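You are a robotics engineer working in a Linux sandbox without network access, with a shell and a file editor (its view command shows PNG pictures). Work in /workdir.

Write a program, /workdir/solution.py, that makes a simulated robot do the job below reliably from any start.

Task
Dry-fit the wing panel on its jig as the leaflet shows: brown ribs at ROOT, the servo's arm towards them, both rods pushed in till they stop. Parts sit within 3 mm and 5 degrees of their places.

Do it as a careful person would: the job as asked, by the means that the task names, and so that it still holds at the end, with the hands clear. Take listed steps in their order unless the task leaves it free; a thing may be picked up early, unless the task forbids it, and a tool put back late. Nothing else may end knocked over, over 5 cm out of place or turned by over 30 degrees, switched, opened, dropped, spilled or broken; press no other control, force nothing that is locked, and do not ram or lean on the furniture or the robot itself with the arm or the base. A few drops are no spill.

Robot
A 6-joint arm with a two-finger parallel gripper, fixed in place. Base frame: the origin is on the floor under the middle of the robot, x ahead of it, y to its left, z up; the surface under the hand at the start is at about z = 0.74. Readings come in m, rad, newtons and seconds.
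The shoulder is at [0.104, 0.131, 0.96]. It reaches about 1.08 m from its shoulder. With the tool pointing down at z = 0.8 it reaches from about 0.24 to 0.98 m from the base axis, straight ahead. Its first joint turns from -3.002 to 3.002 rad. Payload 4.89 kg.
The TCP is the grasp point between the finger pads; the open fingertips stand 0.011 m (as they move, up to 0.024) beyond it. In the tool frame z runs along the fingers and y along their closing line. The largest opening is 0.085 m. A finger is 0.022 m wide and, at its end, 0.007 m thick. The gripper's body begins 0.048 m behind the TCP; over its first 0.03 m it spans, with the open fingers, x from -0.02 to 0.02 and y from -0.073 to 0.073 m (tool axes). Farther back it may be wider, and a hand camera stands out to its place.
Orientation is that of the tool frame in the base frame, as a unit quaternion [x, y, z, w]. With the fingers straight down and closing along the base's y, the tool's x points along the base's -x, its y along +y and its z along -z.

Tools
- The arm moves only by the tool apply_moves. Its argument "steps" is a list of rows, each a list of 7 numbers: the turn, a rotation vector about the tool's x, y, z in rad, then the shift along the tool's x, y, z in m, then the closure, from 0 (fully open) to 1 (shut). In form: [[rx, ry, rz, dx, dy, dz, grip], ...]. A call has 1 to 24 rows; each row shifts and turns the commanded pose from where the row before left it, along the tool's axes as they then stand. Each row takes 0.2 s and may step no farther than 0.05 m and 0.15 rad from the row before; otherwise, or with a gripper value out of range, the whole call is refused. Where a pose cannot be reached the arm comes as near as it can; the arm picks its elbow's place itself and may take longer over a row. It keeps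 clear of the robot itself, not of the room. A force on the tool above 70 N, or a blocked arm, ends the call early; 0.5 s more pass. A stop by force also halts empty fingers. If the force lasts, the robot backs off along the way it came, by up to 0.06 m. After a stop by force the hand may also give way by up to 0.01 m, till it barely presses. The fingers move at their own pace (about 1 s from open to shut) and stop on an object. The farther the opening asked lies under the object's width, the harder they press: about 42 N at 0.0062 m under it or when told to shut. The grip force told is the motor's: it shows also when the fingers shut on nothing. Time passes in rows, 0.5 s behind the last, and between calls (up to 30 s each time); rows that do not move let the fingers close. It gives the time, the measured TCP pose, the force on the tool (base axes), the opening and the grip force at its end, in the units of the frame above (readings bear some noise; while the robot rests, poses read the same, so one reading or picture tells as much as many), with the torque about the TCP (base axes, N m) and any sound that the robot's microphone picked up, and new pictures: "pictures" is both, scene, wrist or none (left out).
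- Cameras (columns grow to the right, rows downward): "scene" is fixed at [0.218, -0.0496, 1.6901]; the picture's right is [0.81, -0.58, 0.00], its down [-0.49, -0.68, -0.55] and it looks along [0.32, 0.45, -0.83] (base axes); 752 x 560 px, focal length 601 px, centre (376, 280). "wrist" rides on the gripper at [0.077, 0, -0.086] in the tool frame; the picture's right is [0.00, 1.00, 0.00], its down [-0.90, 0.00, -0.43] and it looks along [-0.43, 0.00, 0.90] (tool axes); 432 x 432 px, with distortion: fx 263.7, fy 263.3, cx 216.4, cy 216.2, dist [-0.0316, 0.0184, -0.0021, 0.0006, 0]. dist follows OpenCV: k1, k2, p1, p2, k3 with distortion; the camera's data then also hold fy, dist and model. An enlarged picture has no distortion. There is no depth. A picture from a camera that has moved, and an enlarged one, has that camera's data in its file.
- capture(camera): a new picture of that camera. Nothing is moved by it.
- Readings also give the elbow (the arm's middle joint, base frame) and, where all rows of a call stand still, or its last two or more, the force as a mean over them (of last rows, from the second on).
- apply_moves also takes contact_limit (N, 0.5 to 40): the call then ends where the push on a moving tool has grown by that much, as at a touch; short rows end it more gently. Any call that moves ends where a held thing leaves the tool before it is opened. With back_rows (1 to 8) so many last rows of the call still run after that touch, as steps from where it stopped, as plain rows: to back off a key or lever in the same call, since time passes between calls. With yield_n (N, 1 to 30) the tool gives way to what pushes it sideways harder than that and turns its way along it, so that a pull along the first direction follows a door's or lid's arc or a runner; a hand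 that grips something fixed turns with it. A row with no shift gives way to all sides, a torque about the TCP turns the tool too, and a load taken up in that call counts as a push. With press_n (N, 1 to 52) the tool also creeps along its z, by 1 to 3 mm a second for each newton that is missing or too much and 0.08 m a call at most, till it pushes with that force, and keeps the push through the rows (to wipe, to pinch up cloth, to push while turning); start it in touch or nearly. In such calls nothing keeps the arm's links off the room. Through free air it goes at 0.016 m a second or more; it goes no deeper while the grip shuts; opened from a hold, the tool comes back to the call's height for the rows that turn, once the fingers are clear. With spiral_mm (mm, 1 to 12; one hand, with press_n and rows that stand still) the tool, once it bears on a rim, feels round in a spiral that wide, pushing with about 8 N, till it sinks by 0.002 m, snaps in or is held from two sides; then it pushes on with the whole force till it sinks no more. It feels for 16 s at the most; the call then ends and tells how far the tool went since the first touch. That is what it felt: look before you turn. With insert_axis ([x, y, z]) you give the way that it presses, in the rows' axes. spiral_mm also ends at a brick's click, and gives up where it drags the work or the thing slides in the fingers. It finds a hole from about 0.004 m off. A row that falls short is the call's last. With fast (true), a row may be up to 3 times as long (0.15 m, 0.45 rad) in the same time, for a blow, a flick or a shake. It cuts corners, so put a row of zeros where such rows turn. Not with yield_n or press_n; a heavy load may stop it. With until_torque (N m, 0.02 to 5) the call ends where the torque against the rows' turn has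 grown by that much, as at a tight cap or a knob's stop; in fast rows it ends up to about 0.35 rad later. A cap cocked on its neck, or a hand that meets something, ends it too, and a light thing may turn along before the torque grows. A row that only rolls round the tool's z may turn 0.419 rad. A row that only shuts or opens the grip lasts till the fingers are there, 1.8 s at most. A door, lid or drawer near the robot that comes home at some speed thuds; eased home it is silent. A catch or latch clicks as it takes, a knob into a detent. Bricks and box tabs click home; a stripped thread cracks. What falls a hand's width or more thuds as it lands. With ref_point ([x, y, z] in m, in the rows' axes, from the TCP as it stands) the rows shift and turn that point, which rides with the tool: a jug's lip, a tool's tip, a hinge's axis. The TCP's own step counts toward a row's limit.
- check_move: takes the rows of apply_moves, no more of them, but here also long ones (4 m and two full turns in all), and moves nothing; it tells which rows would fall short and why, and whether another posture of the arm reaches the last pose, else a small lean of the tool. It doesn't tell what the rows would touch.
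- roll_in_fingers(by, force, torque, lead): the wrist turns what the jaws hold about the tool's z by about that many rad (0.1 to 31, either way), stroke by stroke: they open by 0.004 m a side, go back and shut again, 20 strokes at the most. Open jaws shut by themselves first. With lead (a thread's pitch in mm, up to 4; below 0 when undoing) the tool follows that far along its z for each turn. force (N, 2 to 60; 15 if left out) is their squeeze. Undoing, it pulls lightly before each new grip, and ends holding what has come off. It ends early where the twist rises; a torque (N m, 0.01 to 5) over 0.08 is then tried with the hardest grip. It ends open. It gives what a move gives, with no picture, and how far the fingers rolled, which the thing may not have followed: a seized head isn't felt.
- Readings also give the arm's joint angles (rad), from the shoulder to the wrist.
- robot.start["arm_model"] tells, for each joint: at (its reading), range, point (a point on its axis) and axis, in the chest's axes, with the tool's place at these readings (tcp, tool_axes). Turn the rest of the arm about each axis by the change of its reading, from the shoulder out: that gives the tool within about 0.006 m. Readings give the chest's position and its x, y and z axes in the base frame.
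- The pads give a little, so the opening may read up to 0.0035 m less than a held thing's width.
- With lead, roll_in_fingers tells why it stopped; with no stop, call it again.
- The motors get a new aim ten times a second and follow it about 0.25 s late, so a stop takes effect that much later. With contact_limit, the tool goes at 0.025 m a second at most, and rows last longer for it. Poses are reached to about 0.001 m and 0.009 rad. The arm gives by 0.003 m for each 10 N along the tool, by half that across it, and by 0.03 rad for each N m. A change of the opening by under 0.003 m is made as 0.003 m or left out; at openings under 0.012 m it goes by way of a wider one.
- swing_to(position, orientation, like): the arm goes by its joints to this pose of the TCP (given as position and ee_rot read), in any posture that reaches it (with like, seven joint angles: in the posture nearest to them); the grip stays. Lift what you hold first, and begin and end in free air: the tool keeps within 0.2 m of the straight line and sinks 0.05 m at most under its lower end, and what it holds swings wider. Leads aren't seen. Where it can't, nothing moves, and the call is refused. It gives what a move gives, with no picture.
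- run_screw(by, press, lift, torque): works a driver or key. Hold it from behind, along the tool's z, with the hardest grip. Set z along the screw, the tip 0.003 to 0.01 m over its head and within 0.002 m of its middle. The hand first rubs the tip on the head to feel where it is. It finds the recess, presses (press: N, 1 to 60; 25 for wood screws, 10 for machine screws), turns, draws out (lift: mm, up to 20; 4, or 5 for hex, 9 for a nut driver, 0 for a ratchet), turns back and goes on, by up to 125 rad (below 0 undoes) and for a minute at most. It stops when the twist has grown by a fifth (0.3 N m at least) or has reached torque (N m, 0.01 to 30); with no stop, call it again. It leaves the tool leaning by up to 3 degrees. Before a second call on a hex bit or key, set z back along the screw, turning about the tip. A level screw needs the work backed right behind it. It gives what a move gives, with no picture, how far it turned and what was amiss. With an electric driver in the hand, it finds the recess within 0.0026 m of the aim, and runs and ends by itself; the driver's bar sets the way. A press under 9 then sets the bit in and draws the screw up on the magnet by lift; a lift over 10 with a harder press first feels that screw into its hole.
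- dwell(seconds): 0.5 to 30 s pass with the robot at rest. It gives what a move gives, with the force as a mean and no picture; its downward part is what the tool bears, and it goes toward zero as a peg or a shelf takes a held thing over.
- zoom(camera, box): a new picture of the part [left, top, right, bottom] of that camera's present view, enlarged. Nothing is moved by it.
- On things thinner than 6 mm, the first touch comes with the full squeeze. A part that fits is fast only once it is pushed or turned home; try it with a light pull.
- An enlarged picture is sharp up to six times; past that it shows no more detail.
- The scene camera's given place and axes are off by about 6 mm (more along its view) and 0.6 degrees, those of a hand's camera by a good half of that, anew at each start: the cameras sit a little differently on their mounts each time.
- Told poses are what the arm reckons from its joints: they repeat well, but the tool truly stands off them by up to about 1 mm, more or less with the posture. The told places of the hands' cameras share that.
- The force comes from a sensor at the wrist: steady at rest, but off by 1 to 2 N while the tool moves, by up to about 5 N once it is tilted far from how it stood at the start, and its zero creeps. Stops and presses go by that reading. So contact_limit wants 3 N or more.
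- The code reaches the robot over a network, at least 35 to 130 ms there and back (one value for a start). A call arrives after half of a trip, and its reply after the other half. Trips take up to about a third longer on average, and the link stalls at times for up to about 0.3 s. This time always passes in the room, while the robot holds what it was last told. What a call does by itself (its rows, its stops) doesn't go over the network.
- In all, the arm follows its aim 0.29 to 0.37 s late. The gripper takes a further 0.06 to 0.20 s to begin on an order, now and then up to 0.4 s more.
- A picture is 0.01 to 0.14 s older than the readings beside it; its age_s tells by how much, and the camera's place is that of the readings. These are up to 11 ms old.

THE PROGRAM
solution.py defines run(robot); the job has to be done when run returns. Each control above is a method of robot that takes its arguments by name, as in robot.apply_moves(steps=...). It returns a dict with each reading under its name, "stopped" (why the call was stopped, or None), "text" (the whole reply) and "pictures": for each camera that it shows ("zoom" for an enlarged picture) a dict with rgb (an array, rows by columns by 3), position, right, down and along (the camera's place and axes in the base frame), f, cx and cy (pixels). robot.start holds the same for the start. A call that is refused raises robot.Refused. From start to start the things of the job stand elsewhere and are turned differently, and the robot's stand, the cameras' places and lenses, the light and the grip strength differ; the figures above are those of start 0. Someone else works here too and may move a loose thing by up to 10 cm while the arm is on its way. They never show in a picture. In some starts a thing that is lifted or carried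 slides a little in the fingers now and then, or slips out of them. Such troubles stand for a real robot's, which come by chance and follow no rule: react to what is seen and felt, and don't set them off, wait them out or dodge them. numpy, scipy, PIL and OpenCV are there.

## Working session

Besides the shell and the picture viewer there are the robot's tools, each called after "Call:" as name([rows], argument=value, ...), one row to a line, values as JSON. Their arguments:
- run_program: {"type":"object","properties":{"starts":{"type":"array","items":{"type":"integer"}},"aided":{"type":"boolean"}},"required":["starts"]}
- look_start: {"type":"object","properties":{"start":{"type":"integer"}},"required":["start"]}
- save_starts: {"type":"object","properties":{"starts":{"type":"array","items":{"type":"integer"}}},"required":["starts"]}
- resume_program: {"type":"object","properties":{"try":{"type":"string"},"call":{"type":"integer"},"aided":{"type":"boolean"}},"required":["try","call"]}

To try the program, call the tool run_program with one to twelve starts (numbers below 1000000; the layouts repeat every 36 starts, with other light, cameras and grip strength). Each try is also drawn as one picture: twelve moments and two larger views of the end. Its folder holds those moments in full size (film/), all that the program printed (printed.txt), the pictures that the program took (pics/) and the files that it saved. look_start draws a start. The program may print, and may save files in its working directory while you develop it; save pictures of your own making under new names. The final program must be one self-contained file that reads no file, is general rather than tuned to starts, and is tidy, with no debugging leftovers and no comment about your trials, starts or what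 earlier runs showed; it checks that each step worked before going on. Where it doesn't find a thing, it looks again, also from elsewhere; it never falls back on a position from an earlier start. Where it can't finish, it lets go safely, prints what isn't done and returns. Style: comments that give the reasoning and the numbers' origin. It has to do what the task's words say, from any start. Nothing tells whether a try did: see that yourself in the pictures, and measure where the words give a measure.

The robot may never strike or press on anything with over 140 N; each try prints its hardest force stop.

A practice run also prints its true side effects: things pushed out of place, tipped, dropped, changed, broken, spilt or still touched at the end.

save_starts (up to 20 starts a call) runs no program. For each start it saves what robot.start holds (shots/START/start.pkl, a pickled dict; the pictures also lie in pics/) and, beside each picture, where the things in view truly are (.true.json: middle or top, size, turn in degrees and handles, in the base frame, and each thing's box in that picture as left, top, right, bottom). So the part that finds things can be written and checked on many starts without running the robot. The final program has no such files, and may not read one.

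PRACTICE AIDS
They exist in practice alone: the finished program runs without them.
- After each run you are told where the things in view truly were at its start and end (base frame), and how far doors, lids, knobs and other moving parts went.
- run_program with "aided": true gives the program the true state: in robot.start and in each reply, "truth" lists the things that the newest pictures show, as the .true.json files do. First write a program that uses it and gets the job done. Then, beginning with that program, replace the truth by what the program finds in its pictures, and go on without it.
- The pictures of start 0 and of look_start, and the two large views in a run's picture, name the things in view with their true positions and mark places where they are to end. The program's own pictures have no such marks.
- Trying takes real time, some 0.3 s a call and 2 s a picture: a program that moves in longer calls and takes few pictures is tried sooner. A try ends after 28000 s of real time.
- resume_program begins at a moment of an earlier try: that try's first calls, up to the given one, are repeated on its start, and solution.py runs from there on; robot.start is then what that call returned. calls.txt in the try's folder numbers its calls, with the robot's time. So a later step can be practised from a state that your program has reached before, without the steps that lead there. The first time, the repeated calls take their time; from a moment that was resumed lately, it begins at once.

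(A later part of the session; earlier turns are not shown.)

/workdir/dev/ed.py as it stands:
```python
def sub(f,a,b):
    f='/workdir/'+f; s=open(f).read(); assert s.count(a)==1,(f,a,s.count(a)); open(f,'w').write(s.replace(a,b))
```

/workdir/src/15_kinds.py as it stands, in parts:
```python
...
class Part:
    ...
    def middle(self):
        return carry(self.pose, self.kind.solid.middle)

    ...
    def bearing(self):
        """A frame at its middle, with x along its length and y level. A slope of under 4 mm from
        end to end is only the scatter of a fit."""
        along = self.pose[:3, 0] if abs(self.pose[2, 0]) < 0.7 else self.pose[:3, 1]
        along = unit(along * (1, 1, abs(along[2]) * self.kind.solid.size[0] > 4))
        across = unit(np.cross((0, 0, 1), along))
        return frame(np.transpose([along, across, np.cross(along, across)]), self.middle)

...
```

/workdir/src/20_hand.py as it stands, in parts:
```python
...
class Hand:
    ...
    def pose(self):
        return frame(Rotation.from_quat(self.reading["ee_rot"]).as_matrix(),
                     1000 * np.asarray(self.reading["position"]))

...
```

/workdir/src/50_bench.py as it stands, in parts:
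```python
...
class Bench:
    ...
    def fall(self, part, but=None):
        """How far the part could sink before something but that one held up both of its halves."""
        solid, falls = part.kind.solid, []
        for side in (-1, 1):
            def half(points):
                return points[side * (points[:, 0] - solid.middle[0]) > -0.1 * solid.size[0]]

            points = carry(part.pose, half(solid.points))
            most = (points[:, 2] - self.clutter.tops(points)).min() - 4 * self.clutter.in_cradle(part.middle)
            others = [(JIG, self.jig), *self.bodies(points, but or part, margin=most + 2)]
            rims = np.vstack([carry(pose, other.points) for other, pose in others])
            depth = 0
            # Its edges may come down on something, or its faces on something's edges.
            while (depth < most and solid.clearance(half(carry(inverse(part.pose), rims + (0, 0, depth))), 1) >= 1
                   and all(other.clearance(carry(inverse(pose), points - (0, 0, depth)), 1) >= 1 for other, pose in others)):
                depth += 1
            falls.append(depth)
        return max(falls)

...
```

```bash
cd /workdir; sed -n 331,600p src/70_job.py
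```

```text
        if grip is None:
            self.make_room(part)
            return
        lie = part.lie
        if not self.take(part, grip):
            self.park()
        elif flat and grip.balanced:
            self.stand_up()
        else:
            self.park(*pitched(self.held) if small else [lie])
        self.let_go()

    # Fitting ---------------------------------------------------------------------------------

    def lower(self, place, depth, force):
        """Lowers the held part until it meets that force. Returns how high it then stands."""
        self.hand.move(shift(z=-depth) @ self.hand.aim, stride=1, contact_limit=force)
        left = self.offsets(place)[1][:, 2].max()
        debug("down", force, left)
        return left

    def set_down(self, place):
        """Lowers the held part into its place. Where it lands on a rim, it is lifted and tried
        again a little to one side."""
        hand, bench, kind = self.hand, self.bench, self.part.kind
        over = shift(z=kind.entry + 2.5) @ place
        # Under this height it stands between its guides, and can be let go and looked at.
        guided = min(0.55 * kind.entry, 4.5)
        self.carry_to(bench.jig @ shift(z=8) @ over)
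        self.sight((4, 8, 12), 1.12)
        # Each landing on a rim also tips it a little in the fingers, so the tries are few.
        for along, across in ((0, 0), (0.3, 0), (0, 0.5), (0, -0.5)):
            self.line_up(over @ shift(along, across), (0.35, 0.35, 1.5), shift(2, 2, 5))
            start = hand.aim
            left = self.lower(place, kind.entry + 7, 4)
            if 1.8 < left < 8.5:
                # It stands on the slots' bevels, which need some 8 N to push the arm aside.
                left = self.lower(place, left + 6, 10)
            if left > guided:
                # Or it is home, and hangs lower in the fingers than was thought.
                self.sight([left] if left < 12 else [], 1.03)
                left = self.offsets(place)[1][:, 2].max()
            if left < guided:
                self.part.let_in = True
                self.let_go()
                return
            hand.move(shift(z=(start - hand.aim)[2, 3]) @ hand.aim, stride=5)
        self.in_doubt = True
        raise Mishap(f"the {kind.name} will not go into its place")

    def thread(self, place):
        """Threads the held rod through the brown ribs as far as the fingers can follow."""
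        hand, bench, part = self.hand, self.bench, self.part
        forward, before = bench.jig[:3, 1], shift(y=-ROD_START) @ place
        self.carry_to(bench.jig @ shift(z=8) @ before)
        self.sight()
        for x, z in ((0, 0), (0, 0), (0, 1.2), (0, -1.2), (1, 0), (-1, 0), (0, 2.5), (0, -2.5)):
            self.line_up(shift(x, 0, z) @ before, (0.45, 1.5, 0.6), shift(*-5 * forward + (2, 0, 2)))
            start = hand.aim
            stop = hand.move(shift(*(ROD_START - ROD_LEFT) * forward) @ start, stride=1.5, contact_limit=6)
            gone = (hand.pose - start)[:3, 3] @ forward
            debug("thread", stop and stop[:40], hand.force, gone)
            self.offsets(place)
            if carry(inverse(bench.jig), part.middle)[1] > place[1, 3] - ROD_LEFT - 8:
                self.let_go()
                return
            hand.move(shift(*-gone * forward) @ hand.aim, stride=4)
        self.in_doubt = True
        raise Mishap(f"the {part.kind.name} will not go through the holes")

    def push_home(self, rod, place):
        """Pushes the rod's tail with the side of the shut fingers until it stops."""
        hand, bench = self.hand, self.bench
        forward = bench.jig[:3, 1]
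        x, home, z = carry(place, rod.kind.solid.middle)
        left = home - carry(inverse(bench.jig), rod.middle)[1]
        # The fingers are 22 mm wide, and start 8 mm behind the tail.
        tips = bench.jig @ shift(x, home - left - ROD_LENGTH / 2 - 19, z - 5)
        behind = min([tips @ turn("z", way) @ DOWN @ shift(z=-fingertip(0)) for way in (-90, 90)],
                     key=lambda pose: abs(posture(pose)[1] - posture(hand.aim)[1]))
        hand.open_to(0)
        bench.go(shift(z=20) @ behind, behind[2, 3] + 60)
        if hand.move(behind, stride=2, contact_limit=4):
            raise Mishap(f"the fingers met something behind the {rod.kind.name}")
        stop = hand.move(shift(*(left + 13) * forward) @ behind, stride=1, contact_limit=5)
        debug("push", stop and stop[:40], hand.force, carry(inverse(bench.jig), hand.pose[:3, 3]))
        short = home - ROD_LENGTH / 2 - 11 - carry(inverse(bench.jig), hand.pose[:3, 3])[1]
        rod.pose = bench.jig @ shift(y=-short) @ place
        rod.let_in = bool(stop) and abs(short) < 3
        back = shift(*-8 * forward) @ hand.aim
        hand.move(back, shift(z=45) @ back, stride=10)

    def misfit(self, part, place):
        """How far the part's ends are off their places along the jig's axes, at most."""
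        kind = part.kind
        pose = inverse(self.bench.jig) @ part.pose
        ends = kind.solid.middle + np.outer((-0.5, 0.5), (kind.solid.size[0], 0, 0))
        if not kind.rod and pose[2, 2] < np.cos(np.radians(8)):
            return np.full(3, np.inf)
        return min((np.abs(carry(pose, way) - carry(place, ends)).max(0)
                    for way in [ends, ends[::-1]][:1 + kind.symmetric]), key=max)

    def seated(self, part, place):
        """Whether the part is in its place. The task allows 3 mm, of which some is kept for the
        error of the look. A rod's nose is hidden and white hardly shows on the jig, so such parts
        must also have been felt to go home."""
        if part.kind.rod:
            return part.let_in and (self.misfit(part, place) < (2.5, 5, 3)).all()
        return (part.let_in or not part.kind.white) and self.misfit(part, place).max() < 2.2

    def advance(self, part, place):
        """Takes the next step that brings the part to its place."""
        bench, kind = self.bench, part.kind
        if kind.rod and (self.misfit(part, place) < (3, 60, 4)).all():
            self.push_home(part, place)
            return
        places = [place, place @ turn("z", 180)] if kind.symmetric else [place]
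        goals = [bench.jig @ shift(y=-ROD_LEFT * kind.rod) @ way for way in places]
        # Which way round a white part lies shows for sure only on the table.
        ready = part.upright and (bench.off_jig(part, 0) or not kind.white)
        grip = choose_grip(bench, part, goals) if ready else None
        if grip is None:
            self.lay_ready(part)
            return
        place = places[[goal is grip.goal for goal in goals].index(True)]
        if not self.take(part, grip):
            raise Mishap(f"the {kind.name} sits askew between the fingers")
        if kind.rod:
            self.thread(place)
            self.push_home(part, place)
        else:
            self.set_down(place)

    # The whole ---------------------------------------------------------------------------------

    def fetch(self, kind):
        """The handiest loose part of the kind, as a close look now shows it."""
        bench = self.bench
        loose = [part for part in bench.parts if part.kind is kind and part.place is None]
        # The one last handled comes first. What can't be taken time and again may be no part at
        # all, so another is looked for before that one gets its next turn.
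        part = min(loose, default=None, key=lambda part: (
            part.snags // 4, part is not self.last, not part.upright, np.linalg.norm(part.middle - bench.jig[:3, 3])))
        if part is None:
            return bench.find(kind)
        if part.snags // 4 > part.searches:
            part.searches += 1
            with contextlib.suppress(Lost):
                return bench.find(kind)
        if part.edges and bench.confirm(part):
            return part
        bench.parts.remove(part)
        # If it doesn't turn up now, it may when its like have been taken away.
        with contextlib.suppress(*[Lost] * (len(loose) > 1)):
            return bench.find(kind, part)
        return self.fetch(kind)

    def free_hand(self):
        """After a mishap: lays down what is held, and rises clear."""
        hand = self.hand
        with contextlib.suppress(Trouble):
            if self.part:
                self.check_hold()
                self.park(self.part.lie)
        if self.part:
            self.let_go()
        hand.move(shift(z=max(self.bench.table + 110 - hand.aim[2, 3], 0)) @ hand.aim, stride=15)

    def audit(self):
        """Looks again at the fitted parts, and for missing ones. Parts that a later part crosses
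        are held by it."""
        bench = self.bench
        fitted = [part for _, place in self.steps for part in bench.parts if part.place is place]
        outlines = [carry(part.place, part.kind.solid.extremes)[:, :2] for part in fitted]
        for k, (part, outline) in enumerate(zip(fitted, outlines)):
            if not any((later.min(0) < outline.max(0) - 2).all() and (later.max(0) > outline.min(0) + 2).all()
                       for later in outlines[k + 1:]):
                if not (bench.confirm(part) and self.seated(part, part.place)):
                    debug("AUDIT", part.kind.name, self.misfit(part, part.place))
                    part.place = None
        for kind in self.missed:
            if sum(part.kind is kind for part in bench.parts) < len(kind.places):
                with contextlib.suppress(Lost):
                    bench.find(kind)
        self.in_doubt = False

    def left_to_do(self):
        """The kinds and places that are still to be fitted, in the leaflet's order."""
        return [(kind, place) for kind, place in self.steps
                if not any(part.place is place for part in self.bench.parts)]

    def work_on(self, kind, place):
        """Looks at a part, and either finds it in its place or takes the next step with it."""
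        bench = self.bench
        try:
            part = self.last = self.fetch(kind)
        except Lost:
            if kind in self.missed:
                raise
            # It may lie under a fitted part that it has upset in its fall.
            self.audit()
            self.missed.add(kind)
            self.in_doubt = True
            return
        debug("seen", self.hand.robot.n, carry(inverse(self.bench.jig), part.middle).round(1), "h%d tilt %d" % (heading(part.bearing), np.degrees(np.arccos(part.pose[2, 2]))), part.edges, part.colour, "mis %.1f" % self.misfit(part, place).max(), seen_truth(self.hand, part))
        debug_dump(self.bench)
        if self.seated(part, place):
            part.place = place
            return
        part.let_in = False
        # A mishap may have upset what was fitted before. That shows once the jig is clear.
        clear = bench.off_jig(part, 30)
        if clear and self.in_doubt:
            self.audit()
        elif not (clear and self.lay_aside(part, lambda other: not bench.off_jig(other, 0))):
            self.advance(part, place)

    def assemble(self):
        """Fits part after part until a last look finds nothing amiss."""
        tries = collections.Counter()
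        while self.left_to_do() or self.in_doubt:
            kind, place = (self.left_to_do() or self.steps)[0]
            if not tries[id(place)]: debug("=====", kind.name, self.hand.robot.n)
            tries[id(place)] += 1
            if tries[id(place)] > 30:
                raise Trouble(f"the {kind.name} could not be fitted")
            try:
                if self.left_to_do():
                    self.work_on(kind, place)
                    self.in_doubt |= not self.left_to_do()
                else:
                    self.audit()
            except Mishap as mishap:
                if str(mishap) not in self.mishaps:
                    print(f"Trying again: {mishap}.")
                self.mishaps.add(str(mishap))
                debug("MISHAP", mishap)
                self.free_hand()

    def withdraw(self):
        """Leaves the hand open and well over everything."""
        hand = self.hand
        if self.bench.clutter:
            self.free_hand()
            with contextlib.suppress(Mishap):
                self.bench.hover(self.bench.jig @ shift(-60, 0, 250) @ DOWN)
        hand.open_to(FULL_GAP)


def run(robot):
    robot = Counting(robot)  # debug
    job = Job(robot)
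    try:
        if not debug_resume(job):
            job.bench.calibrate(job.bench.find_jig())
            job.bench.survey([kind for kind, _ in job.steps])
        job.assemble()
        print("The wing panel is dry-fitted.")
    except (Trouble, robot.Refused) as trouble:
        debug("TROUBLE", trouble)
        print(f"Stopped: {trouble}. Not fitted: {', '.join(kind.name for kind, _ in job.left_to_do())}.")
    job.withdraw()
```

```bash
cd /workdir; cat > /tmp/e1.py <<'EOF'
import sys; sys.path.insert(0,'dev')
from ed import sub
sub('src/50_bench.py','''        solid, falls = part.kind.solid, []
        for side in (-1, 1):
            def half(points):
                return points[side * (points[:, 0] - solid.middle[0]) > -0.1 * solid.size[0]]
''','''        solid, falls = part.kind.solid, []
        along = part.bearing[:3, 0] @ part.pose[:3, :3]
        for side in (-1, 1):
            def half(points):
                return points[side * (points - solid.middle) @ along > -0.1 * solid.size[0]]
''')
EOF
python3 /tmp/e1.py; cat dev/o_servo.py; echo 0 > dev/resume.txt; dev/build.sh dev/dbg.py; cp -r src /tmp/src_054
```

```text
import sys; sys.path.insert(0,'/workdir/dev')
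from off import *
import re
for run in sys.argv[1:]:
    d=glob.glob(f'/workdir/runs/{run}*')[0]; last=None
    for l in open(d+'/log.txt'):
        m=re.match(r'seen (\d+) \[(.*?)\]',l)
        if not m: continue
        n=int(m[1])
        try: j=state(run,n)
        except Exception as e: continue
        mid=carry(j.bench.jig,np.array(m[2].split(),float)); part=min(j.bench.parts,key=lambda p:np.linalg.norm(p.middle-mid))
        if part.kind.name!='servo' or last is not None and np.linalg.norm(last-mid)<2: continue
        last=mid
        pics=[j.pic(c) for c in [c for c in sorted(j.files) if c<=n][-2:]]
        b=j.bench.around(part); t=time.time()
        a=identify(part,pics,b,True,lambda g: not j.bench.sunk(g) and j.bench.fall(g,part)<3)
        tw=best_match(part.kind,[a.pose@turn('z',180)],pics,(3,1.5,3,4,2,1),b)
        print(run,n,carry(inverse(j.bench.jig),a.middle).round(1),'yaw %d tilt %d'%(heading(a.pose),np.degrees(np.arccos(a.pose[2,2]))),'e%.2f c%.2f n%.2f'%(a.edges,a.colour,a.ends),'twin e%.2f c%.2f'%(tw.edges,tw.colour),'%.1fs'%(time.time()-t),l.split('TRUE')[-1].strip() if 'flat win' in l else '')
```

Call:
run_program(starts=[72,74,76,77,78,81])

```text
start 72: the program ran to its end; ended at 1350 s after 882 calls; force stops 0; side effects: none; picture: runs/054_start72/film.png
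truly, at the start (base frame, m): tip plate middle [0.569, 0.722, 0.766], turned -90.0 degrees; pale rib middle [0.569, 0.867, 0.762], turned -90.0 degrees; pale rib middle [0.569, 0.838, 0.762], turned -90.0 degrees; pale rib middle [0.569, 0.78, 0.762], turned -90.0 degrees; pale rib middle [0.569, 0.751, 0.762], turned -90.0 degrees; pale rib middle [0.569, 0.664, 0.762], turned -90.0 degrees; root rib middle [0.569, 0.809, 0.762], turned -90.0 degrees; root rib middle [0.569, 0.693, 0.762], turned -90.0 degrees; slotted spar middle [0.583, 0.221, 0.742], turned -9.0 degrees; slotted spar middle [0.704, 0.074, 0.756], turned -1.0 degrees; leading edge strip middle [0.644, 0.136, 0.76], turned 0.0 degrees; trailing edge strip middle [0.644, 0.105, 0.758], turned 0.0 degrees; top spar middle [0.563, -0.032, 0.743], turned -173.0 degrees; top spar middle [0.644, 0.043, 0.755], turned 0.0 degrees; wing joiner rod middle [0.717, 0.325, 0.764], turned -90.0 degrees; locating rod middle [0.751, 0.325, 0.763], turned -90.0 degrees
truly, at the end (base frame, m): tip plate middle [0.575, 0.584, 0.776], turned -90.0 degrees; pale rib middle [0.575, 0.54, 0.772], turned -90.0 degrees; pale rib middle [0.576, 0.496, 0.772], turned -90.0 degrees; pale rib middle [0.576, 0.452, 0.772], turned -90.0 degrees; pale rib middle [0.576, 0.408, 0.772], turned -90.0 degrees; pale rib middle [0.576, 0.364, 0.772], turned -90.0 degrees; root rib middle [0.576, 0.32, 0.772], turned -90.0 degrees; root rib middle [0.576, 0.276, 0.772], turned -90.0 degrees; slotted spar middle [0.603, 0.43, 0.765], turned 90.0 degrees; slotted spar middle [0.543, 0.43, 0.765], turned 90.0 degrees; leading edge strip middle [0.498, 0.43, 0.766], turned -90.0 degrees; trailing edge strip middle [0.653, 0.43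, 0.764], turned -90.0 degrees; top spar middle [0.603, 0.425, 0.777], turned 90.0 degrees; top spar middle [0.543, 0.426, 0.782], turned -90.0 degrees; wing joiner rod middle [0.558, 0.297, 0.77], turned -90.0 degrees; locating rod middle [0.621, 0.298, 0.767], turned -90.0 degrees
Trying again: the slotted spar has turned between the fingers.
Trying again: the servo is no longer where it was.
The wing panel is dry-fitted.

start 74: the program ran to its end; ended at 1499 s after 963 calls; force stops 0; side effects: none; picture: runs/054_start74/film.png
truly, at the start (base frame, m): tip plate middle [0.569, 0.672, 0.766], turned -90.0 degrees; pale rib middle [0.569, 0.817, 0.762], turned -90.0 degrees; pale rib middle [0.569, 0.788, 0.762], turned -90.0 degrees; pale rib middle [0.569, 0.73, 0.762], turned -90.0 degrees; pale rib middle [0.569, 0.701, 0.762], turned -90.0 degrees; pale rib middle [0.569, 0.614, 0.762], turned -90.0 degrees; root rib middle [0.569, 0.759, 0.762], turned -90.0 degrees; root rib middle [0.569, 0.643, 0.762], turned -90.0 degrees; slotted spar middle [0.577, 0.151, 0.756], turned -5.0 degrees; slotted spar middle [0.555, 0.191, 0.747], turned -1.0 degrees; leading edge strip middle [0.644, 0.086, 0.76], turned 0.0 degrees; trailing edge strip middle [0.793, -0.053, 0.746], turned -174.0 degrees; top spar middle [0.644, 0.024, 0.755], turned 0.0 degrees; top spar middle [0.644, -0.007, 0.755], turned 0.0 degrees; wing joiner rod middle [0.717, 0.275, 0.764], turned -90.0 degrees; locating rod middle [0.751, 0.275, 0.763], turned -90.0 degrees
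truly, at the end (base frame, m): tip plate middle [0.575, 0.534, 0.776], turned -90.0 degrees; pale rib middle [0.576, 0.49, 0.772], turned -90.0 degrees; pale rib middle [0.576, 0.446, 0.772], turned -90.0 degrees; pale rib middle [0.576, 0.402, 0.772], turned -90.0 degrees; pale rib middle [0.576, 0.358, 0.772], turned -90.0 degrees; pale rib middle [0.575, 0.315, 0.772], turned -90.0 degrees; root rib middle [0.575, 0.271, 0.772], turned -90.0 degrees; root rib middle [0.575, 0.227, 0.772], turned -90.0 degrees; slotted spar middle [0.603, 0.381, 0.765], turned 90.0 degrees; slotted spar middle [0.543, 0.381, 0.765], turned 90.0 degrees; leading edge strip middle [0.498, 0.381, 0.766], turned -90.0 degrees; trailing edge strip middle [0.653, 0.381, 0.764], turned -90.0 degrees; top spar middle [0.543, 0.373, 0.782], turned -90.0 degrees; top spar middle [0.603, 0.375, 0.777], turned -90.0 degrees; wing joiner rod middle [0.556, 0.248, 0.77], turned -90.0 degrees; locating rod middle [0.62, 0.248, 0.767], turned 90.0 degrees
Trying again: the pale rib will not go into its place.
The wing panel is dry-fitted.

start 76: the program ran to its end; ended at 1237 s after 842 calls; force stops 0; side effects: none; picture: runs/054_start76/film.png
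truly, at the start (base frame, m): tip plate middle [0.569, 0.571, 0.766], turned -90.0 degrees; pale rib middle [0.569, 0.716, 0.762], turned -90.0 degrees; pale rib middle [0.569, 0.687, 0.762], turned -90.0 degrees; pale rib middle [0.569, 0.629, 0.762], turned -90.0 degrees; pale rib middle [0.569, 0.6, 0.762], turned -90.0 degrees; pale rib middle [0.569, 0.513, 0.762], turned -90.0 degrees; root rib middle [0.569, 0.658, 0.762], turned -90.0 degrees; root rib middle [0.569, 0.542, 0.762], turned -90.0 degrees; slotted spar middle [0.644, 0.048, 0.759], turned 0.0 degrees; slotted spar middle [0.507, 0.09, 0.747], turned -178.0 degrees; leading edge strip middle [0.644, -0.014, 0.76], turned 0.0 degrees; trailing edge strip middle [0.644, -0.045, 0.758], turned 0.0 degrees; top spar middle [0.591, -0.163, 0.743], turned -171.0 degrees; top spar middle [0.573, -0.109, 0.752], turned -2.0 degrees; wing joiner rod middle [0.717, 0.175, 0.764], turned -90.0 degrees; locating rod middle [0.751, 0.175, 0.763], turned -90.0 degrees
truly, at the end (base frame, m): tip plate middle [0.576, 0.434, 0.776], turned -90.0 degrees; pale rib middle [0.576, 0.39, 0.772], turned -90.0 degrees; pale rib middle [0.576, 0.346, 0.772], turned -90.0 degrees; pale rib middle [0.576, 0.302, 0.772], turned -90.0 degrees; pale rib middle [0.576, 0.258, 0.772], turned -90.0 degrees; pale rib middle [0.576, 0.215, 0.772], turned -90.0 degrees; root rib middle [0.576, 0.17, 0.772], turned -90.0 degrees; root rib middle [0.576, 0.126, 0.772], turned -90.0 degrees; slotted spar middle [0.603, 0.28, 0.765], turned 90.0 degrees; slotted spar middle [0.543, 0.28, 0.765], turned -90.0 degrees; leading edge strip middle [0.498, 0.28, 0.766], turned -90.0 degrees; trailing edge strip middle [0.653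, 0.28, 0.764], turned -90.0 degrees; top spar middle [0.603, 0.276, 0.777], turned 90.0 degrees; top spar middle [0.543, 0.275, 0.782], turned -90.0 degrees; wing joiner rod middle [0.557, 0.147, 0.77], turned 90.0 degrees; locating rod middle [0.62, 0.148, 0.767], turned 90.0 degrees
Trying again: the slotted spar will not go into its place.
The wing panel is dry-fitted.

start 77: the program ran to its end; ended at 1185 s after 737 calls; force stops 0; side effects: none; picture: runs/054_start77/film.png
truly, at the start (base frame, m): tip plate middle [0.569, 0.671, 0.766], turned -90.0 degrees; pale rib middle [0.569, 0.816, 0.762], turned -90.0 degrees; pale rib middle [0.569, 0.787, 0.762], turned -90.0 degrees; pale rib middle [0.569, 0.729, 0.762], turned -90.0 degrees; pale rib middle [0.569, 0.7, 0.762], turned -90.0 degrees; pale rib middle [0.569, 0.613, 0.762], turned -90.0 degrees; root rib middle [0.569, 0.758, 0.762], turned -90.0 degrees; root rib middle [0.569, 0.642, 0.762], turned -90.0 degrees; slotted spar middle [0.63, 0.162, 0.759], turned -1.0 degrees; slotted spar middle [0.644, 0.117, 0.759], turned 0.0 degrees; leading edge strip middle [0.644, 0.086, 0.76], turned 0.0 degrees; trailing edge strip middle [0.644, 0.055, 0.758], turned 0.0 degrees; top spar middle [0.617, 0.029, 0.755], turned -178.0 degrees; top spar middle [0.569, -0.054, 0.743], turned 166.0 degrees; wing joiner rod middle [0.717, 0.275, 0.764], turned -90.0 degrees; locating rod middle [0.751, 0.275, 0.763], turned -90.0 degrees
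truly, at the end (base frame, m): tip plate middle [0.576, 0.534, 0.776], turned -90.0 degrees; pale rib middle [0.575, 0.49, 0.772], turned -90.0 degrees; pale rib middle [0.575, 0.446, 0.772], turned -90.0 degrees; pale rib middle [0.576, 0.402, 0.772], turned -90.0 degrees; pale rib middle [0.576, 0.358, 0.772], turned -90.0 degrees; pale rib middle [0.575, 0.315, 0.772], turned -90.0 degrees; root rib middle [0.575, 0.271, 0.772], turned -90.0 degrees; root rib middle [0.575, 0.226, 0.772], turned -90.0 degrees; slotted spar middle [0.543, 0.38, 0.765], turned 90.0 degrees; slotted spar middle [0.603, 0.38, 0.765], turned 90.0 degrees; leading edge strip middle [0.498, 0.38, 0.766], turned -90.0 degrees; trailing edge strip middle [0.653, 0.38, 0.764], turned -90.0 degrees; top spar middle [0.543, 0.375, 0.782], turned 90.0 degrees; top spar middle [0.603, 0.375, 0.777], turned 90.0 degrees; wing joiner rod middle [0.556, 0.247, 0.77], turned -90.0 degrees; locating rod middle [0.619, 0.248, 0.767], turned 90.0 degrees
The wing panel is dry-fitted.

start 78: the program ran to its end; ended at 1162 s after 707 calls; force stops 0; side effects: none; picture: runs/054_start78/film.png
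truly, at the start (base frame, m): tip plate middle [0.569, 0.671, 0.766], turned -90.0 degrees; pale rib middle [0.569, 0.816, 0.762], turned -90.0 degrees; pale rib middle [0.569, 0.787, 0.762], turned -90.0 degrees; pale rib middle [0.569, 0.729, 0.762], turned -90.0 degrees; pale rib middle [0.569, 0.7, 0.762], turned -90.0 degrees; pale rib middle [0.569, 0.613, 0.762], turned -90.0 degrees; root rib middle [0.569, 0.758, 0.762], turned -90.0 degrees; root rib middle [0.569, 0.642, 0.762], turned -90.0 degrees; slotted spar middle [0.644, 0.172, 0.747], turned 1.0 degrees; slotted spar middle [0.64, 0.129, 0.759], turned -1.0 degrees; leading edge strip middle [0.644, 0.086, 0.76], turned 0.0 degrees; trailing edge strip middle [0.644, 0.055, 0.758], turned 0.0 degrees; top spar middle [0.644, 0.024, 0.755], turned 0.0 degrees; top spar middle [0.799, -0.033, 0.743], turned 2.0 degrees; wing joiner rod middle [0.717, 0.275, 0.764], turned -90.0 degrees; locating rod middle [0.751, 0.275, 0.763], turned -90.0 degrees
truly, at the end (base frame, m): tip plate middle [0.575, 0.534, 0.776], turned -90.0 degrees; pale rib middle [0.575, 0.49, 0.772], turned -90.0 degrees; pale rib middle [0.575, 0.446, 0.772], turned -90.0 degrees; pale rib middle [0.575, 0.402, 0.772], turned -90.0 degrees; pale rib middle [0.576, 0.358, 0.772], turned -90.0 degrees; pale rib middle [0.575, 0.315, 0.772], turned -90.0 degrees; root rib middle [0.575, 0.271, 0.772], turned -90.0 degrees; root rib middle [0.576, 0.226, 0.772], turned -90.0 degrees; slotted spar middle [0.543, 0.38, 0.765], turned 90.0 degrees; slotted spar middle [0.603, 0.38, 0.765], turned 90.0 degrees; leading edge strip middle [0.498, 0.38, 0.766], turned -90.0 degrees; trailing edge strip middle [0.653, 0.38, 0.764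], turned -90.0 degrees; top spar middle [0.543, 0.375, 0.782], turned -90.0 degrees; top spar middle [0.603, 0.374, 0.777], turned -90.0 degrees; wing joiner rod middle [0.557, 0.247, 0.77], turned 90.0 degrees; locating rod middle [0.62, 0.248, 0.767], turned 90.0 degrees
The wing panel is dry-fitted.

start 81: the program ran to its end; ended at 1095 s after 678 calls; force stops 0; side effects: none; picture: runs/054_start81/film.png
truly, at the start (base frame, m): tip plate middle [0.569, 0.672, 0.766], turned -90.0 degrees; pale rib middle [0.569, 0.817, 0.762], turned -90.0 degrees; pale rib middle [0.569, 0.788, 0.762], turned -90.0 degrees; pale rib middle [0.569, 0.73, 0.762], turned -90.0 degrees; pale rib middle [0.569, 0.701, 0.762], turned -90.0 degrees; pale rib middle [0.569, 0.614, 0.762], turned -90.0 degrees; root rib middle [0.569, 0.759, 0.762], turned -90.0 degrees; root rib middle [0.569, 0.643, 0.762], turned -90.0 degrees; slotted spar middle [0.633, 0.169, 0.754], turned 3.0 degrees; slotted spar middle [0.642, 0.131, 0.759], turned 0.0 degrees; leading edge strip middle [0.644, 0.086, 0.76], turned 0.0 degrees; trailing edge strip middle [0.644, 0.055, 0.758], turned 0.0 degrees; top spar middle [0.644, 0.024, 0.755], turned 0.0 degrees; top spar middle [0.571, -0.048, 0.743], turned 7.0 degrees; wing joiner rod middle [0.717, 0.275, 0.764], turned -90.0 degrees; locating rod middle [0.751, 0.275, 0.763], turned -90.0 degrees
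truly, at the end (base frame, m): tip plate middle [0.576, 0.534, 0.776], turned -90.0 degrees; pale rib middle [0.575, 0.49, 0.772], turned -90.0 degrees; pale rib middle [0.575, 0.446, 0.772], turned -90.0 degrees; pale rib middle [0.575, 0.402, 0.772], turned -90.0 degrees; pale rib middle [0.575, 0.358, 0.772], turned -90.0 degrees; pale rib middle [0.575, 0.315, 0.772], turned -90.0 degrees; root rib middle [0.575, 0.271, 0.772], turned -90.0 degrees; root rib middle [0.575, 0.227, 0.772], turned -90.0 degrees; slotted spar middle [0.543, 0.381, 0.765], turned 90.0 degrees; slotted spar middle [0.603, 0.381, 0.765], turned 90.0 degrees; leading edge strip middle [0.498, 0.38, 0.766], turned -90.0 degrees; trailing edge strip middle [0.652, 0.381, 0.764], turned -90.0 degrees; top spar middle [0.542, 0.375, 0.782], turned -90.0 degrees; top spar middle [0.602, 0.376, 0.777], turned -90.0 degrees; wing joiner rod middle [0.556, 0.247, 0.77], turned -90.0 degrees; locating rod middle [0.619, 0.248, 0.767], turned 90.0 degrees
The wing panel is dry-fitted.
```

```bash
cd /workdir; ls runs/054_start72 runs/054_start72/film | head -40; python3 dev/sum.py 054 -w200 | head -150
```

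```text
runs/054_start72:
calls.txt
film
film.png
log.txt
moves.txt
pics
plan.png
printed.txt
s127.pkl
s139.pkl
s170.pkl
s176.pkl
s207.pkl
s213.pkl
s240.pkl
s244.pkl
s271.pkl
s300.pkl
s304.pkl
s329.pkl
s355.pkl
s360.pkl
s392.pkl
s420.pkl
s426.pkl
s453.pkl
s458.pkl
s488.pkl
s494.pkl
s520.pkl
s526.pkl
s556.pkl
s562.pkl
s597.pkl
s603.pkl
s61.pkl
s636.pkl
s642.pkl
s674.pkl
## 054_start72 drops 0 
= slotted spar 88
  94 (7 -208 -15) h171 t91 e.63: topple None 7.60 ! slotted spar has turned between the fing 
  127 (-163 -14 -11) h-89 t0 e.58: 
  139 (-163 -15 -11) h-89 t0 e.59: d0.6 
  170 (27 0 6) h-89 t0 e.53 
= servo tray 240
  244 (164 69 0) h0 t0 e.37: d3.8 d1.5 
  271 (-1 0 16) h0 t3 e.42 m4.4: d2.0 d-0.5 
  300 (-2 0 14) h0 t0 e.38 m0.4:
= servo 300
  304 (163 167 -4) h-99 t0 e.33: ! servo is no longer where it was x ? 
  329 (119 252 -4) h-98 t1 e.28: d-0.3 
  355 (-1 -1 24) h-89 t0 e.30 m1.5:
= brown rib 355
  360 (-5 262 3) h0 t0 e.50: d7.3 d7.1 SLID -6.62 
  392 (1 -154 22) h0 t1 e.55 m10.7: d0.0 
  420 (1 -153 14) h0 t0 e.49 m0.5:
= pale rib 556
  562 (-4 407 3) h0 t0 e.48: d12.7 d0.2 
  597 (0 66 13) h0 t0 e.43 m0.6:
= top spar 674
  681 (68 -386 -3) h0 t5 e.60: d5.5 d5.4 d5.7 d5.7 d0.8 
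  736 (-31 -3 24) h-89 t5 e.66 m1.3:
## 054_start74 drops 0 
= pale rib 349
  355 (-6 320 3) h0 t0 e.51: d11.4 d11.1 d6.4 d6.1 d7.2 d7.1 ! pale rib will not go into its place 
  438 (-164 1 -4) h89 t0 e.58: 
  462 (-164 1 -4) h89 t0 e.57: d-0.4 
  490 (0 -22 13) h0 t0 e.43 m
= pale rib 524
  530 (-6 407 3) h0 t0 e.55: d7.7 d7.0 d7.4 d7.0 d7.9 d5.7 d6.4 d6.2 ! pale rib will not go into its place 
  612 (-163 0 -4) h-89 t0 e.57: 
  646 (-163 0 -4) h-89 t0 e.56: d4.4 d-0.3 
  682 (1 66 13
= top spar 749
  756 (69 -356 -2) h0 t5 e.61: d5.3 d5.5 d1.3 
  801 (-32 -5 24) h-90 t5 e.63 m0.7:
= black rod 836
  840 (143 -105 6) h89 t0 e.32: th53 th53 th8 th68 push 
  894 (-18 -132 12) h89 t1 e.51 m1.5:
## 054_start76 drops 0 
= slotted spar 62
  68 (-56 -189 -10) h2 t0 e.37: d5.1 d4.9 d5.0 d4.9 d5.0 d5.0 d5.0 d5.0 ! slotted spar will not go into its place 
  148 (-164 -10 -11) h90 t0 e.57: 
  154 (-164 -10 -10) h90 t0 e.59: d1.0 
  183 (-3
= brown rib 352
  357 (-5 262 3) h0 t0 e.60: d9.7 d9.1 d0.5 
  399 (1 -153 13) h0 t0 e.53 m0.8:
= pale rib 431
  436 (-5 233 4) h0 t0 e.58: d10.1 d0.5 
  474 (0 -66 13) h0 t0 e.49 m0.7:
= pale rib 544
  550 (-5 407 3) h0 t0 e.55: d8.3 d7.1 d6.9 d6.7 d2.6 d-0.3 
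  598 (0 66 13) h0 t0 e.49 m0.4:
## 054_start77 drops 0 
= pale rib 435
  441 (-7 407 3) h0 t0 e.55: d8.2 d6.1 d0.0 
  486 (0 66 14) h0 t0 e.41 m0.6:
= black rod 628
  632 (143 -104 6) h89 t0 e.34: th9 th68 push 
  668 (-17 -131 12) h89 t0 e.50 m1.9:
## 054_start78 drops 0 
= black rod 592
  596 (142 -106 6) h90 t0 e.33: th54 th69 push 
  634 (-18 -130 12) h-89 t1 e.49 m2.3:
## 054_start81 drops 0 
= tip plate 472
  478 (-5 291 8) h0 t0 e.57: d10.0 d-0.2 
  508 (1 154 17) h0 t0 e.54 m0.4:
```

View /workdir/runs/054_start72/film.png

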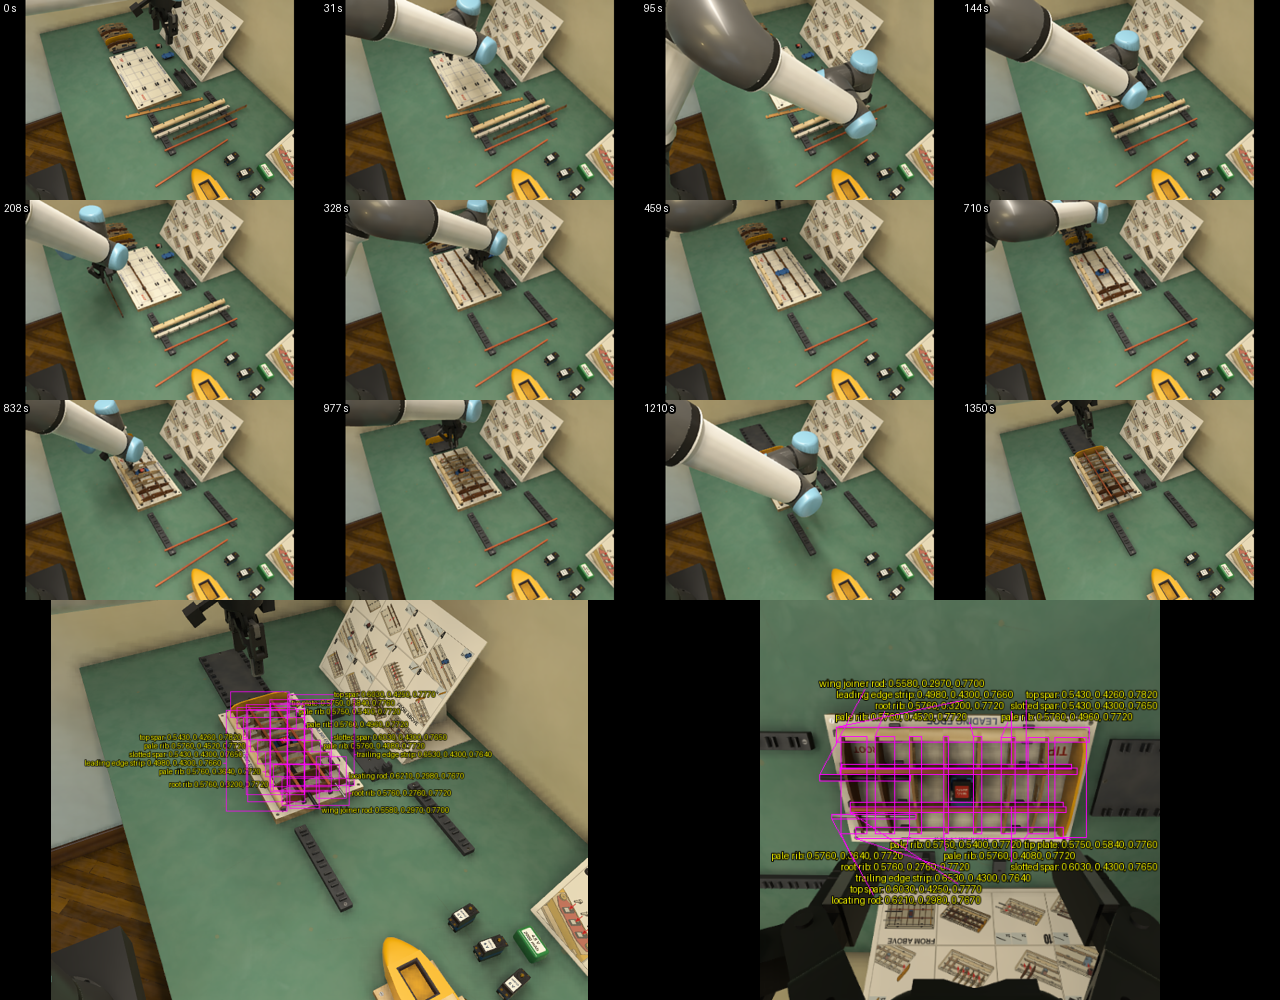

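```bash
cd /workdir; awk '/===== top spar/{f=1} f' runs/054_start74/log.txt | grep -v '^match\|^redness' | cut -c1-170 | head -120
```

```text
===== top spar 749
seen 756 [  69.4 -356.4   -2.3] h0 tilt 5 0.61 0.944307 mis 507.4 
plan [684.92  24.24 769.93   0.     0.     0.01] 3.78 18.03 6.03
hover [-0.17  0.05 -0.18 -0.52  0.09 -0.03]
grip None 6.00 6.03 35.70 [-0.1  0.5  0. ] [ 0.46  0.19 -0.32]
held [ 0.    0.1  -0.01 -0.01 -0.   -0.1 ] 0.72 0.66 0.45 0.22
   jig [ 0.12 -0.04  0.05] 0.28 miss [0.5  0.04 7.71] [0.18 0.01 0.38]
   jig [ 0.11 -0.    0.06] 0.13 miss [0.4  0.01 1.59] [0.55 0.03 0.88]
   jig [ 0.08 -0.    0.04] 0.10 miss [ 0.38 -0.04  0.23] [0.77 0.02 0.14]
   jig [ 0.05 -0.    0.02] 0.05 miss [ 0.37 -0.64 -0.01] [0.71 0.02 0.28]
   jig [ 0.2 -0.   0.1] 0.16 miss [ 0.02 -0.08 -0.4 ] [0.08 0.01 0.2 ]
   jig [ 0.05 -0.    0.03] 0.06 miss [ 0.4  -0.09  5.17] [0.33 0.01 0.2 ]
down 4 5.36
   jig [0.09 0.   0.06] 0.15 miss [-0.5   0.81  5.33] [0.33 0.01 0.19]
down 10 5.53
held [-0.   -0.    0.02 -0.    0.01 -0.02] 0.69 0.41
   jig [0.06 0.   0.04] 0.13 miss [-0.48  0.81  5.38] [0.28 0.01 0.17]
   jig [0.11 0.   0.07] 0.16 miss [-0.46  1.02 -1.05] [0.27 0.01 0.17]
   jig [ 0.12 -0.    0.07] 0.12 miss [-0.16  0.28  0.63] [0.51 0.01 0.07]
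   jig [ 0.16 -0.    0.08] 0.17 miss [-0.31 -0.19  0.31] [0.67 0.01 0.03]
   jig [ 0.1  -0.    0.05] 0.09 miss [-0.11 -0.2   0.14] [0.31 0.01 0.04]
   jig [0.04 0.   0.03] 0.06 miss [ 0.02 -1.26  0.96] [0.26 0.01 0.43]
down 4 1.39
seen 801 [-32.1  -5.7  24.5] h-90 tilt 5 0.63 0.8578248 mis 0.7 
===== top spar 801
seen 807 [  69.3 -387.5   -2.4] h0 tilt 5 0.59 0.9355701 mis 538.4 
plan [684.79  -6.85 769.78   0.     0.     0.02] 3.78 18.03 6.03
hover [-0.09  0.08 -0.12 -0.56  0.05 -0.03]
grip None 6.00 6.03 35.70 [-0.3 -0.5 -0.4] [-0.2   0.81 -0.45]
held [ 0.    0.09 -0.02 -0.01 -0.   -0.09] 0.73 0.67 0.47 0.34
   jig [ 0.11 -0.    0.03] 0.40 miss [ 0.28 -0.36  8.92] [0.03 0.   0.06]
   jig [ 0.1  -0.    0.03] 0.39 miss [0.54 0.31 1.22] [0.04 0.   0.03]
   jig [0.01 0.   0.  ] 0.35 miss [-0.97 -0.35  0.24] [0.06 0.   0.1 ]
   jig [ 0.03 -0.    0.01] 0.41 miss [ 0.34  0.24 -0.27] [0.01 0.   0.09]
   jig [ 0.12 -0.    0.04] 0.24 miss [0.81 0.44 0.03] [0.04 0.   0.04]
down 4 0.07
seen 836 [29.1 -4.  18.8] h-90 tilt 3 0.58 0.90311384 mis 1.2 
===== black rod 836
rest [718.18 275.67 762.03] 0.40 [718.44 275.06 763.91] 0.31
seen 840 [ 143.  -105.6    6.2] h89 tilt 0 0.32 0.9643728 mis 161.1 
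plan [718.39 252.06 784.59   0.     0.    89.4 ] 3.75 20.04 8.04
hover [ 0.56 -0.4  -0.31  0.01  0.17 -0.25]
grip None 7.90 8.04 37.50 [-4.4  0.1  0. ] [0.88 0.19 0.7 ]
held [ 0.    0.02 -0.04  0.   -0.04 -0.03] 0.20
   jig [0. 0. 0.] 0.00 miss [ 0.37 -0.03  8.14] [0.13 0.01 0.03]
   jig [0. 0. 0.] 0.00 miss [-0.54  0.02  0.11] [0.14 0.01 0.01]
   jig [0. 0. 0.] 0.00 miss [-0.22 -0.48  0.31] [0.15 0.01 0.01]
thread stopped in row 15: the force on the tool [-0.5 -1.7 -0.6] 53.14
   jig [0. 0. 0.] 0.00 miss [ -0.31 -42.96   1.06] [0.15 0.02 0.12]
   jig [0. 0. 0.] 0.00 miss [-0.23  0.56  0.85] [0.14 0.01 0.03]
   jig [0. 0. 0.] 0.00 miss [0.15 0.32 0.01] [0.14 0.01 0.01]
thread stopped in row 15: the force on the tool [-0.4  0.7 -1. ] 53.65
   jig [0. 0. 0.] 0.00 miss [ -0.44 -42.35   0.85] [0.15 0.01 0.03]
   jig [0. 0. 0.] 0.00 miss [-0.05  0.33 -0.78] [0.13 0.01 0.02]
   jig [0. 0. 0.] 0.00 miss [ 0.04  0.44 -0.77] [0.14 0.01 0.02]
   jig [0. 0. 0.] 0.00 miss [ 0.12  0.23 -0.48] [0.13 0.01 0.02]
thread stopped in row 9: the force on the tool  [-0.3 -2.  -1. ] 8.95
   jig [0. 0. 0.] 0.00 miss [ -0.01 -86.98   0.61] [0.13 0.02 0.13]
   jig [0. 0. 0.] 0.00 miss [0.29 0.52 2.11] [0.14 0.01 0.01]
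   jig [0. 0. 0.] 0.00 miss [-0.29 -0.05 -0.06] [0.17 0.01 0.03]
thread None [-0.5  0.4 -0.6] 68.75
   jig [0.   0.11 0.09] 0.31 miss [ -0.42 -27.55  -0.77] [0.15 0.01 0.04]
push stopped in row 16: the force on the tool [-0.2 -1.3 -0.4] [ -17.68 -208.37   32.63]
seen 894 [ -18.2 -132.1   12.1] h89 tilt 1 0.51 0.79634494 mis 1.5 
===== steel rod 894
rest [752.31 275.14 761.57] 0.28 [752.58 275.51 762.89] 0.23
seen 898 [ 177.1 -105.1    5.1] h91 tilt 0 0.28 0.827261 mis 133.7 
plan [752.01 298.5  784.56   0.     0.    90.94] 3.76 18.04 6.04
hover [ 0.07 -0.23 -0.51  0.01  0.11 -0.32]
grip None 6.00 6.04 36.50 [-3.   1.4 -0.3] [0.67 0.76 0.3 ]
held [ 0.    0.11  0.02 -0.    0.01 -0.14] 0.37
   jig [ 0.11 -0.13 -0.  ] 0.31 miss [0.21 0.2  7.72] [0.43 0.02 0.04]
   jig [ 0.1  -0.12 -0.  ] 0.37 miss [-0.56 -0.08  0.61] [0.32 0.02 0.11]
   jig [-0.   -0.13 -0.02] 0.12 miss [ 0.09 -0.06  0.33] [0.35 0.02 0.11]
thread None [-0.3  0.2 -0.8] 69.00
   jig [0.14 0.   0.03] 0.41 miss [ -0.24 -26.67  -0.06] [0.32 0.02 0.13]
push stopped in row 16: the force on the tool [-0.3 -1.4 -0.7] [  45.22 -208.18   28.43]
seen 931 [  45.  -131.6    8.9] h-89 tilt 0 0.40 0.6544136 mis 1.4 
```

View /workdir/start0/pics/000_scene.png

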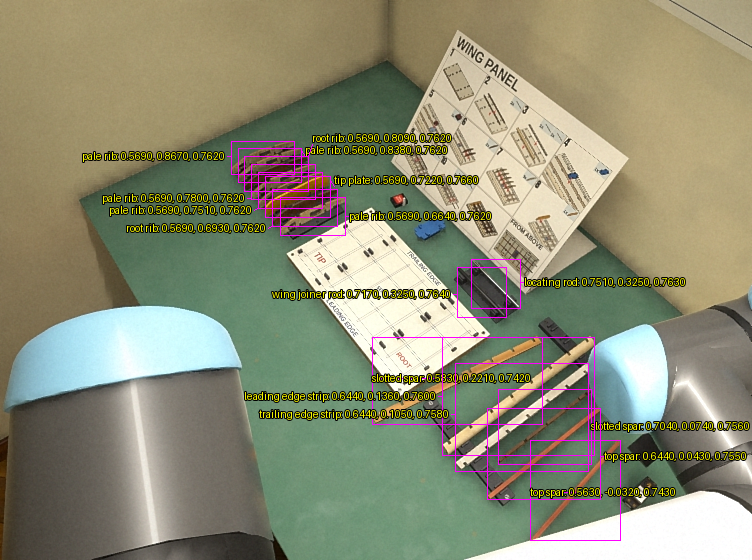

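```bash
cd /workdir; ls pics | head -30; ls runs | head -30; for d in runs/00[1-6]*; do echo $d $(ls $d/pics | wc -l); done; sed -n '/===== steel rod/,$p' runs/054_start74/log.txt | tail -12 | cut -c1-200
```

```text
002_start1
003_start0
004_start0
005_start0
006_start0
007_start0
008_start0
009_start0
010_start0
010_start1
010_start17
010_start8
011_start36
012_start36
013_start42
014_start42
015_start43
015_start44
016_start43
017_start43
018_start42
018_start43
019_start42
020_start42
021_start37
021_start38
021_start39
021_start42
022_start38
023_start36
runs/002_start1 4
runs/003_start0 22
runs/004_start0 16
runs/005_start0 32
runs/006_start0 58
match servo 0.30/0.83/51
match servo 0.30/0.84/52
match tip plate 0.57/0.63/105
match tip plate 0.57/0.63/104
match top spar 0.62/0.84/141
match top spar 0.59/0.86/162
match top spar 0.57/0.89/153
match top spar 0.57/0.89/152
match black rod 0.51/0.80/93
match black rod 0.51/0.80/94
match steel rod 0.39/0.70/59
match steel rod 0.39/0.70/59
```

```bash
cd /workdir; ls runs/002_start1/pics runs/003_start0/pics runs/004_start0/pics; python3 - <<'EOF'
from PIL import Image
import glob
fs=sorted(glob.glob('runs/002_start1/pics/*.png')+glob.glob('runs/003_start0/pics/*.png')+glob.glob('runs/004_start0/pics/*.png'))
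W=6; H=(len(fs)+W-1)//W
m=Image.new('RGB',(W*250,H*250))
from PIL import ImageDraw
for i,f in enumerate(fs):
    im=Image.open(f).convert('RGB'); im.thumbnail((250,250)); ImageDraw.Draw(im).text((2,2),f[5:8]+'/'+f.split('/')[-1],fill='red'); m.paste(im,(i%W*250,i//W*250))
m.save('/tmp/m1.png')
EOF
```

```text
runs/002_start1/pics:
000_scene.json
000_scene.png
000_wrist.json
000_wrist.png

runs/003_start0/pics:
000_scene.json
000_scene.png
000_wrist.json
000_wrist.png
001_zoom.json
001_zoom.png
002_zoom.json
002_zoom.png
003_zoom.json
003_zoom.png
004_zoom.json
004_zoom.png
005_zoom.json
005_zoom.png
006_zoom.json
006_zoom.png
007_zoom.json
007_zoom.png
008_zoom.json
008_zoom.png
009_zoom.json
009_zoom.png

runs/004_start0/pics:
000_scene.json
000_scene.png
000_wrist.json
000_wrist.png
004_wrist.json
004_wrist.png
005_zoom.json
005_zoom.png
007_wrist.json
007_wrist.png
010_wrist.json
010_wrist.png
012_wrist.json
012_wrist.png
028_wrist.json
028_wrist.png
```

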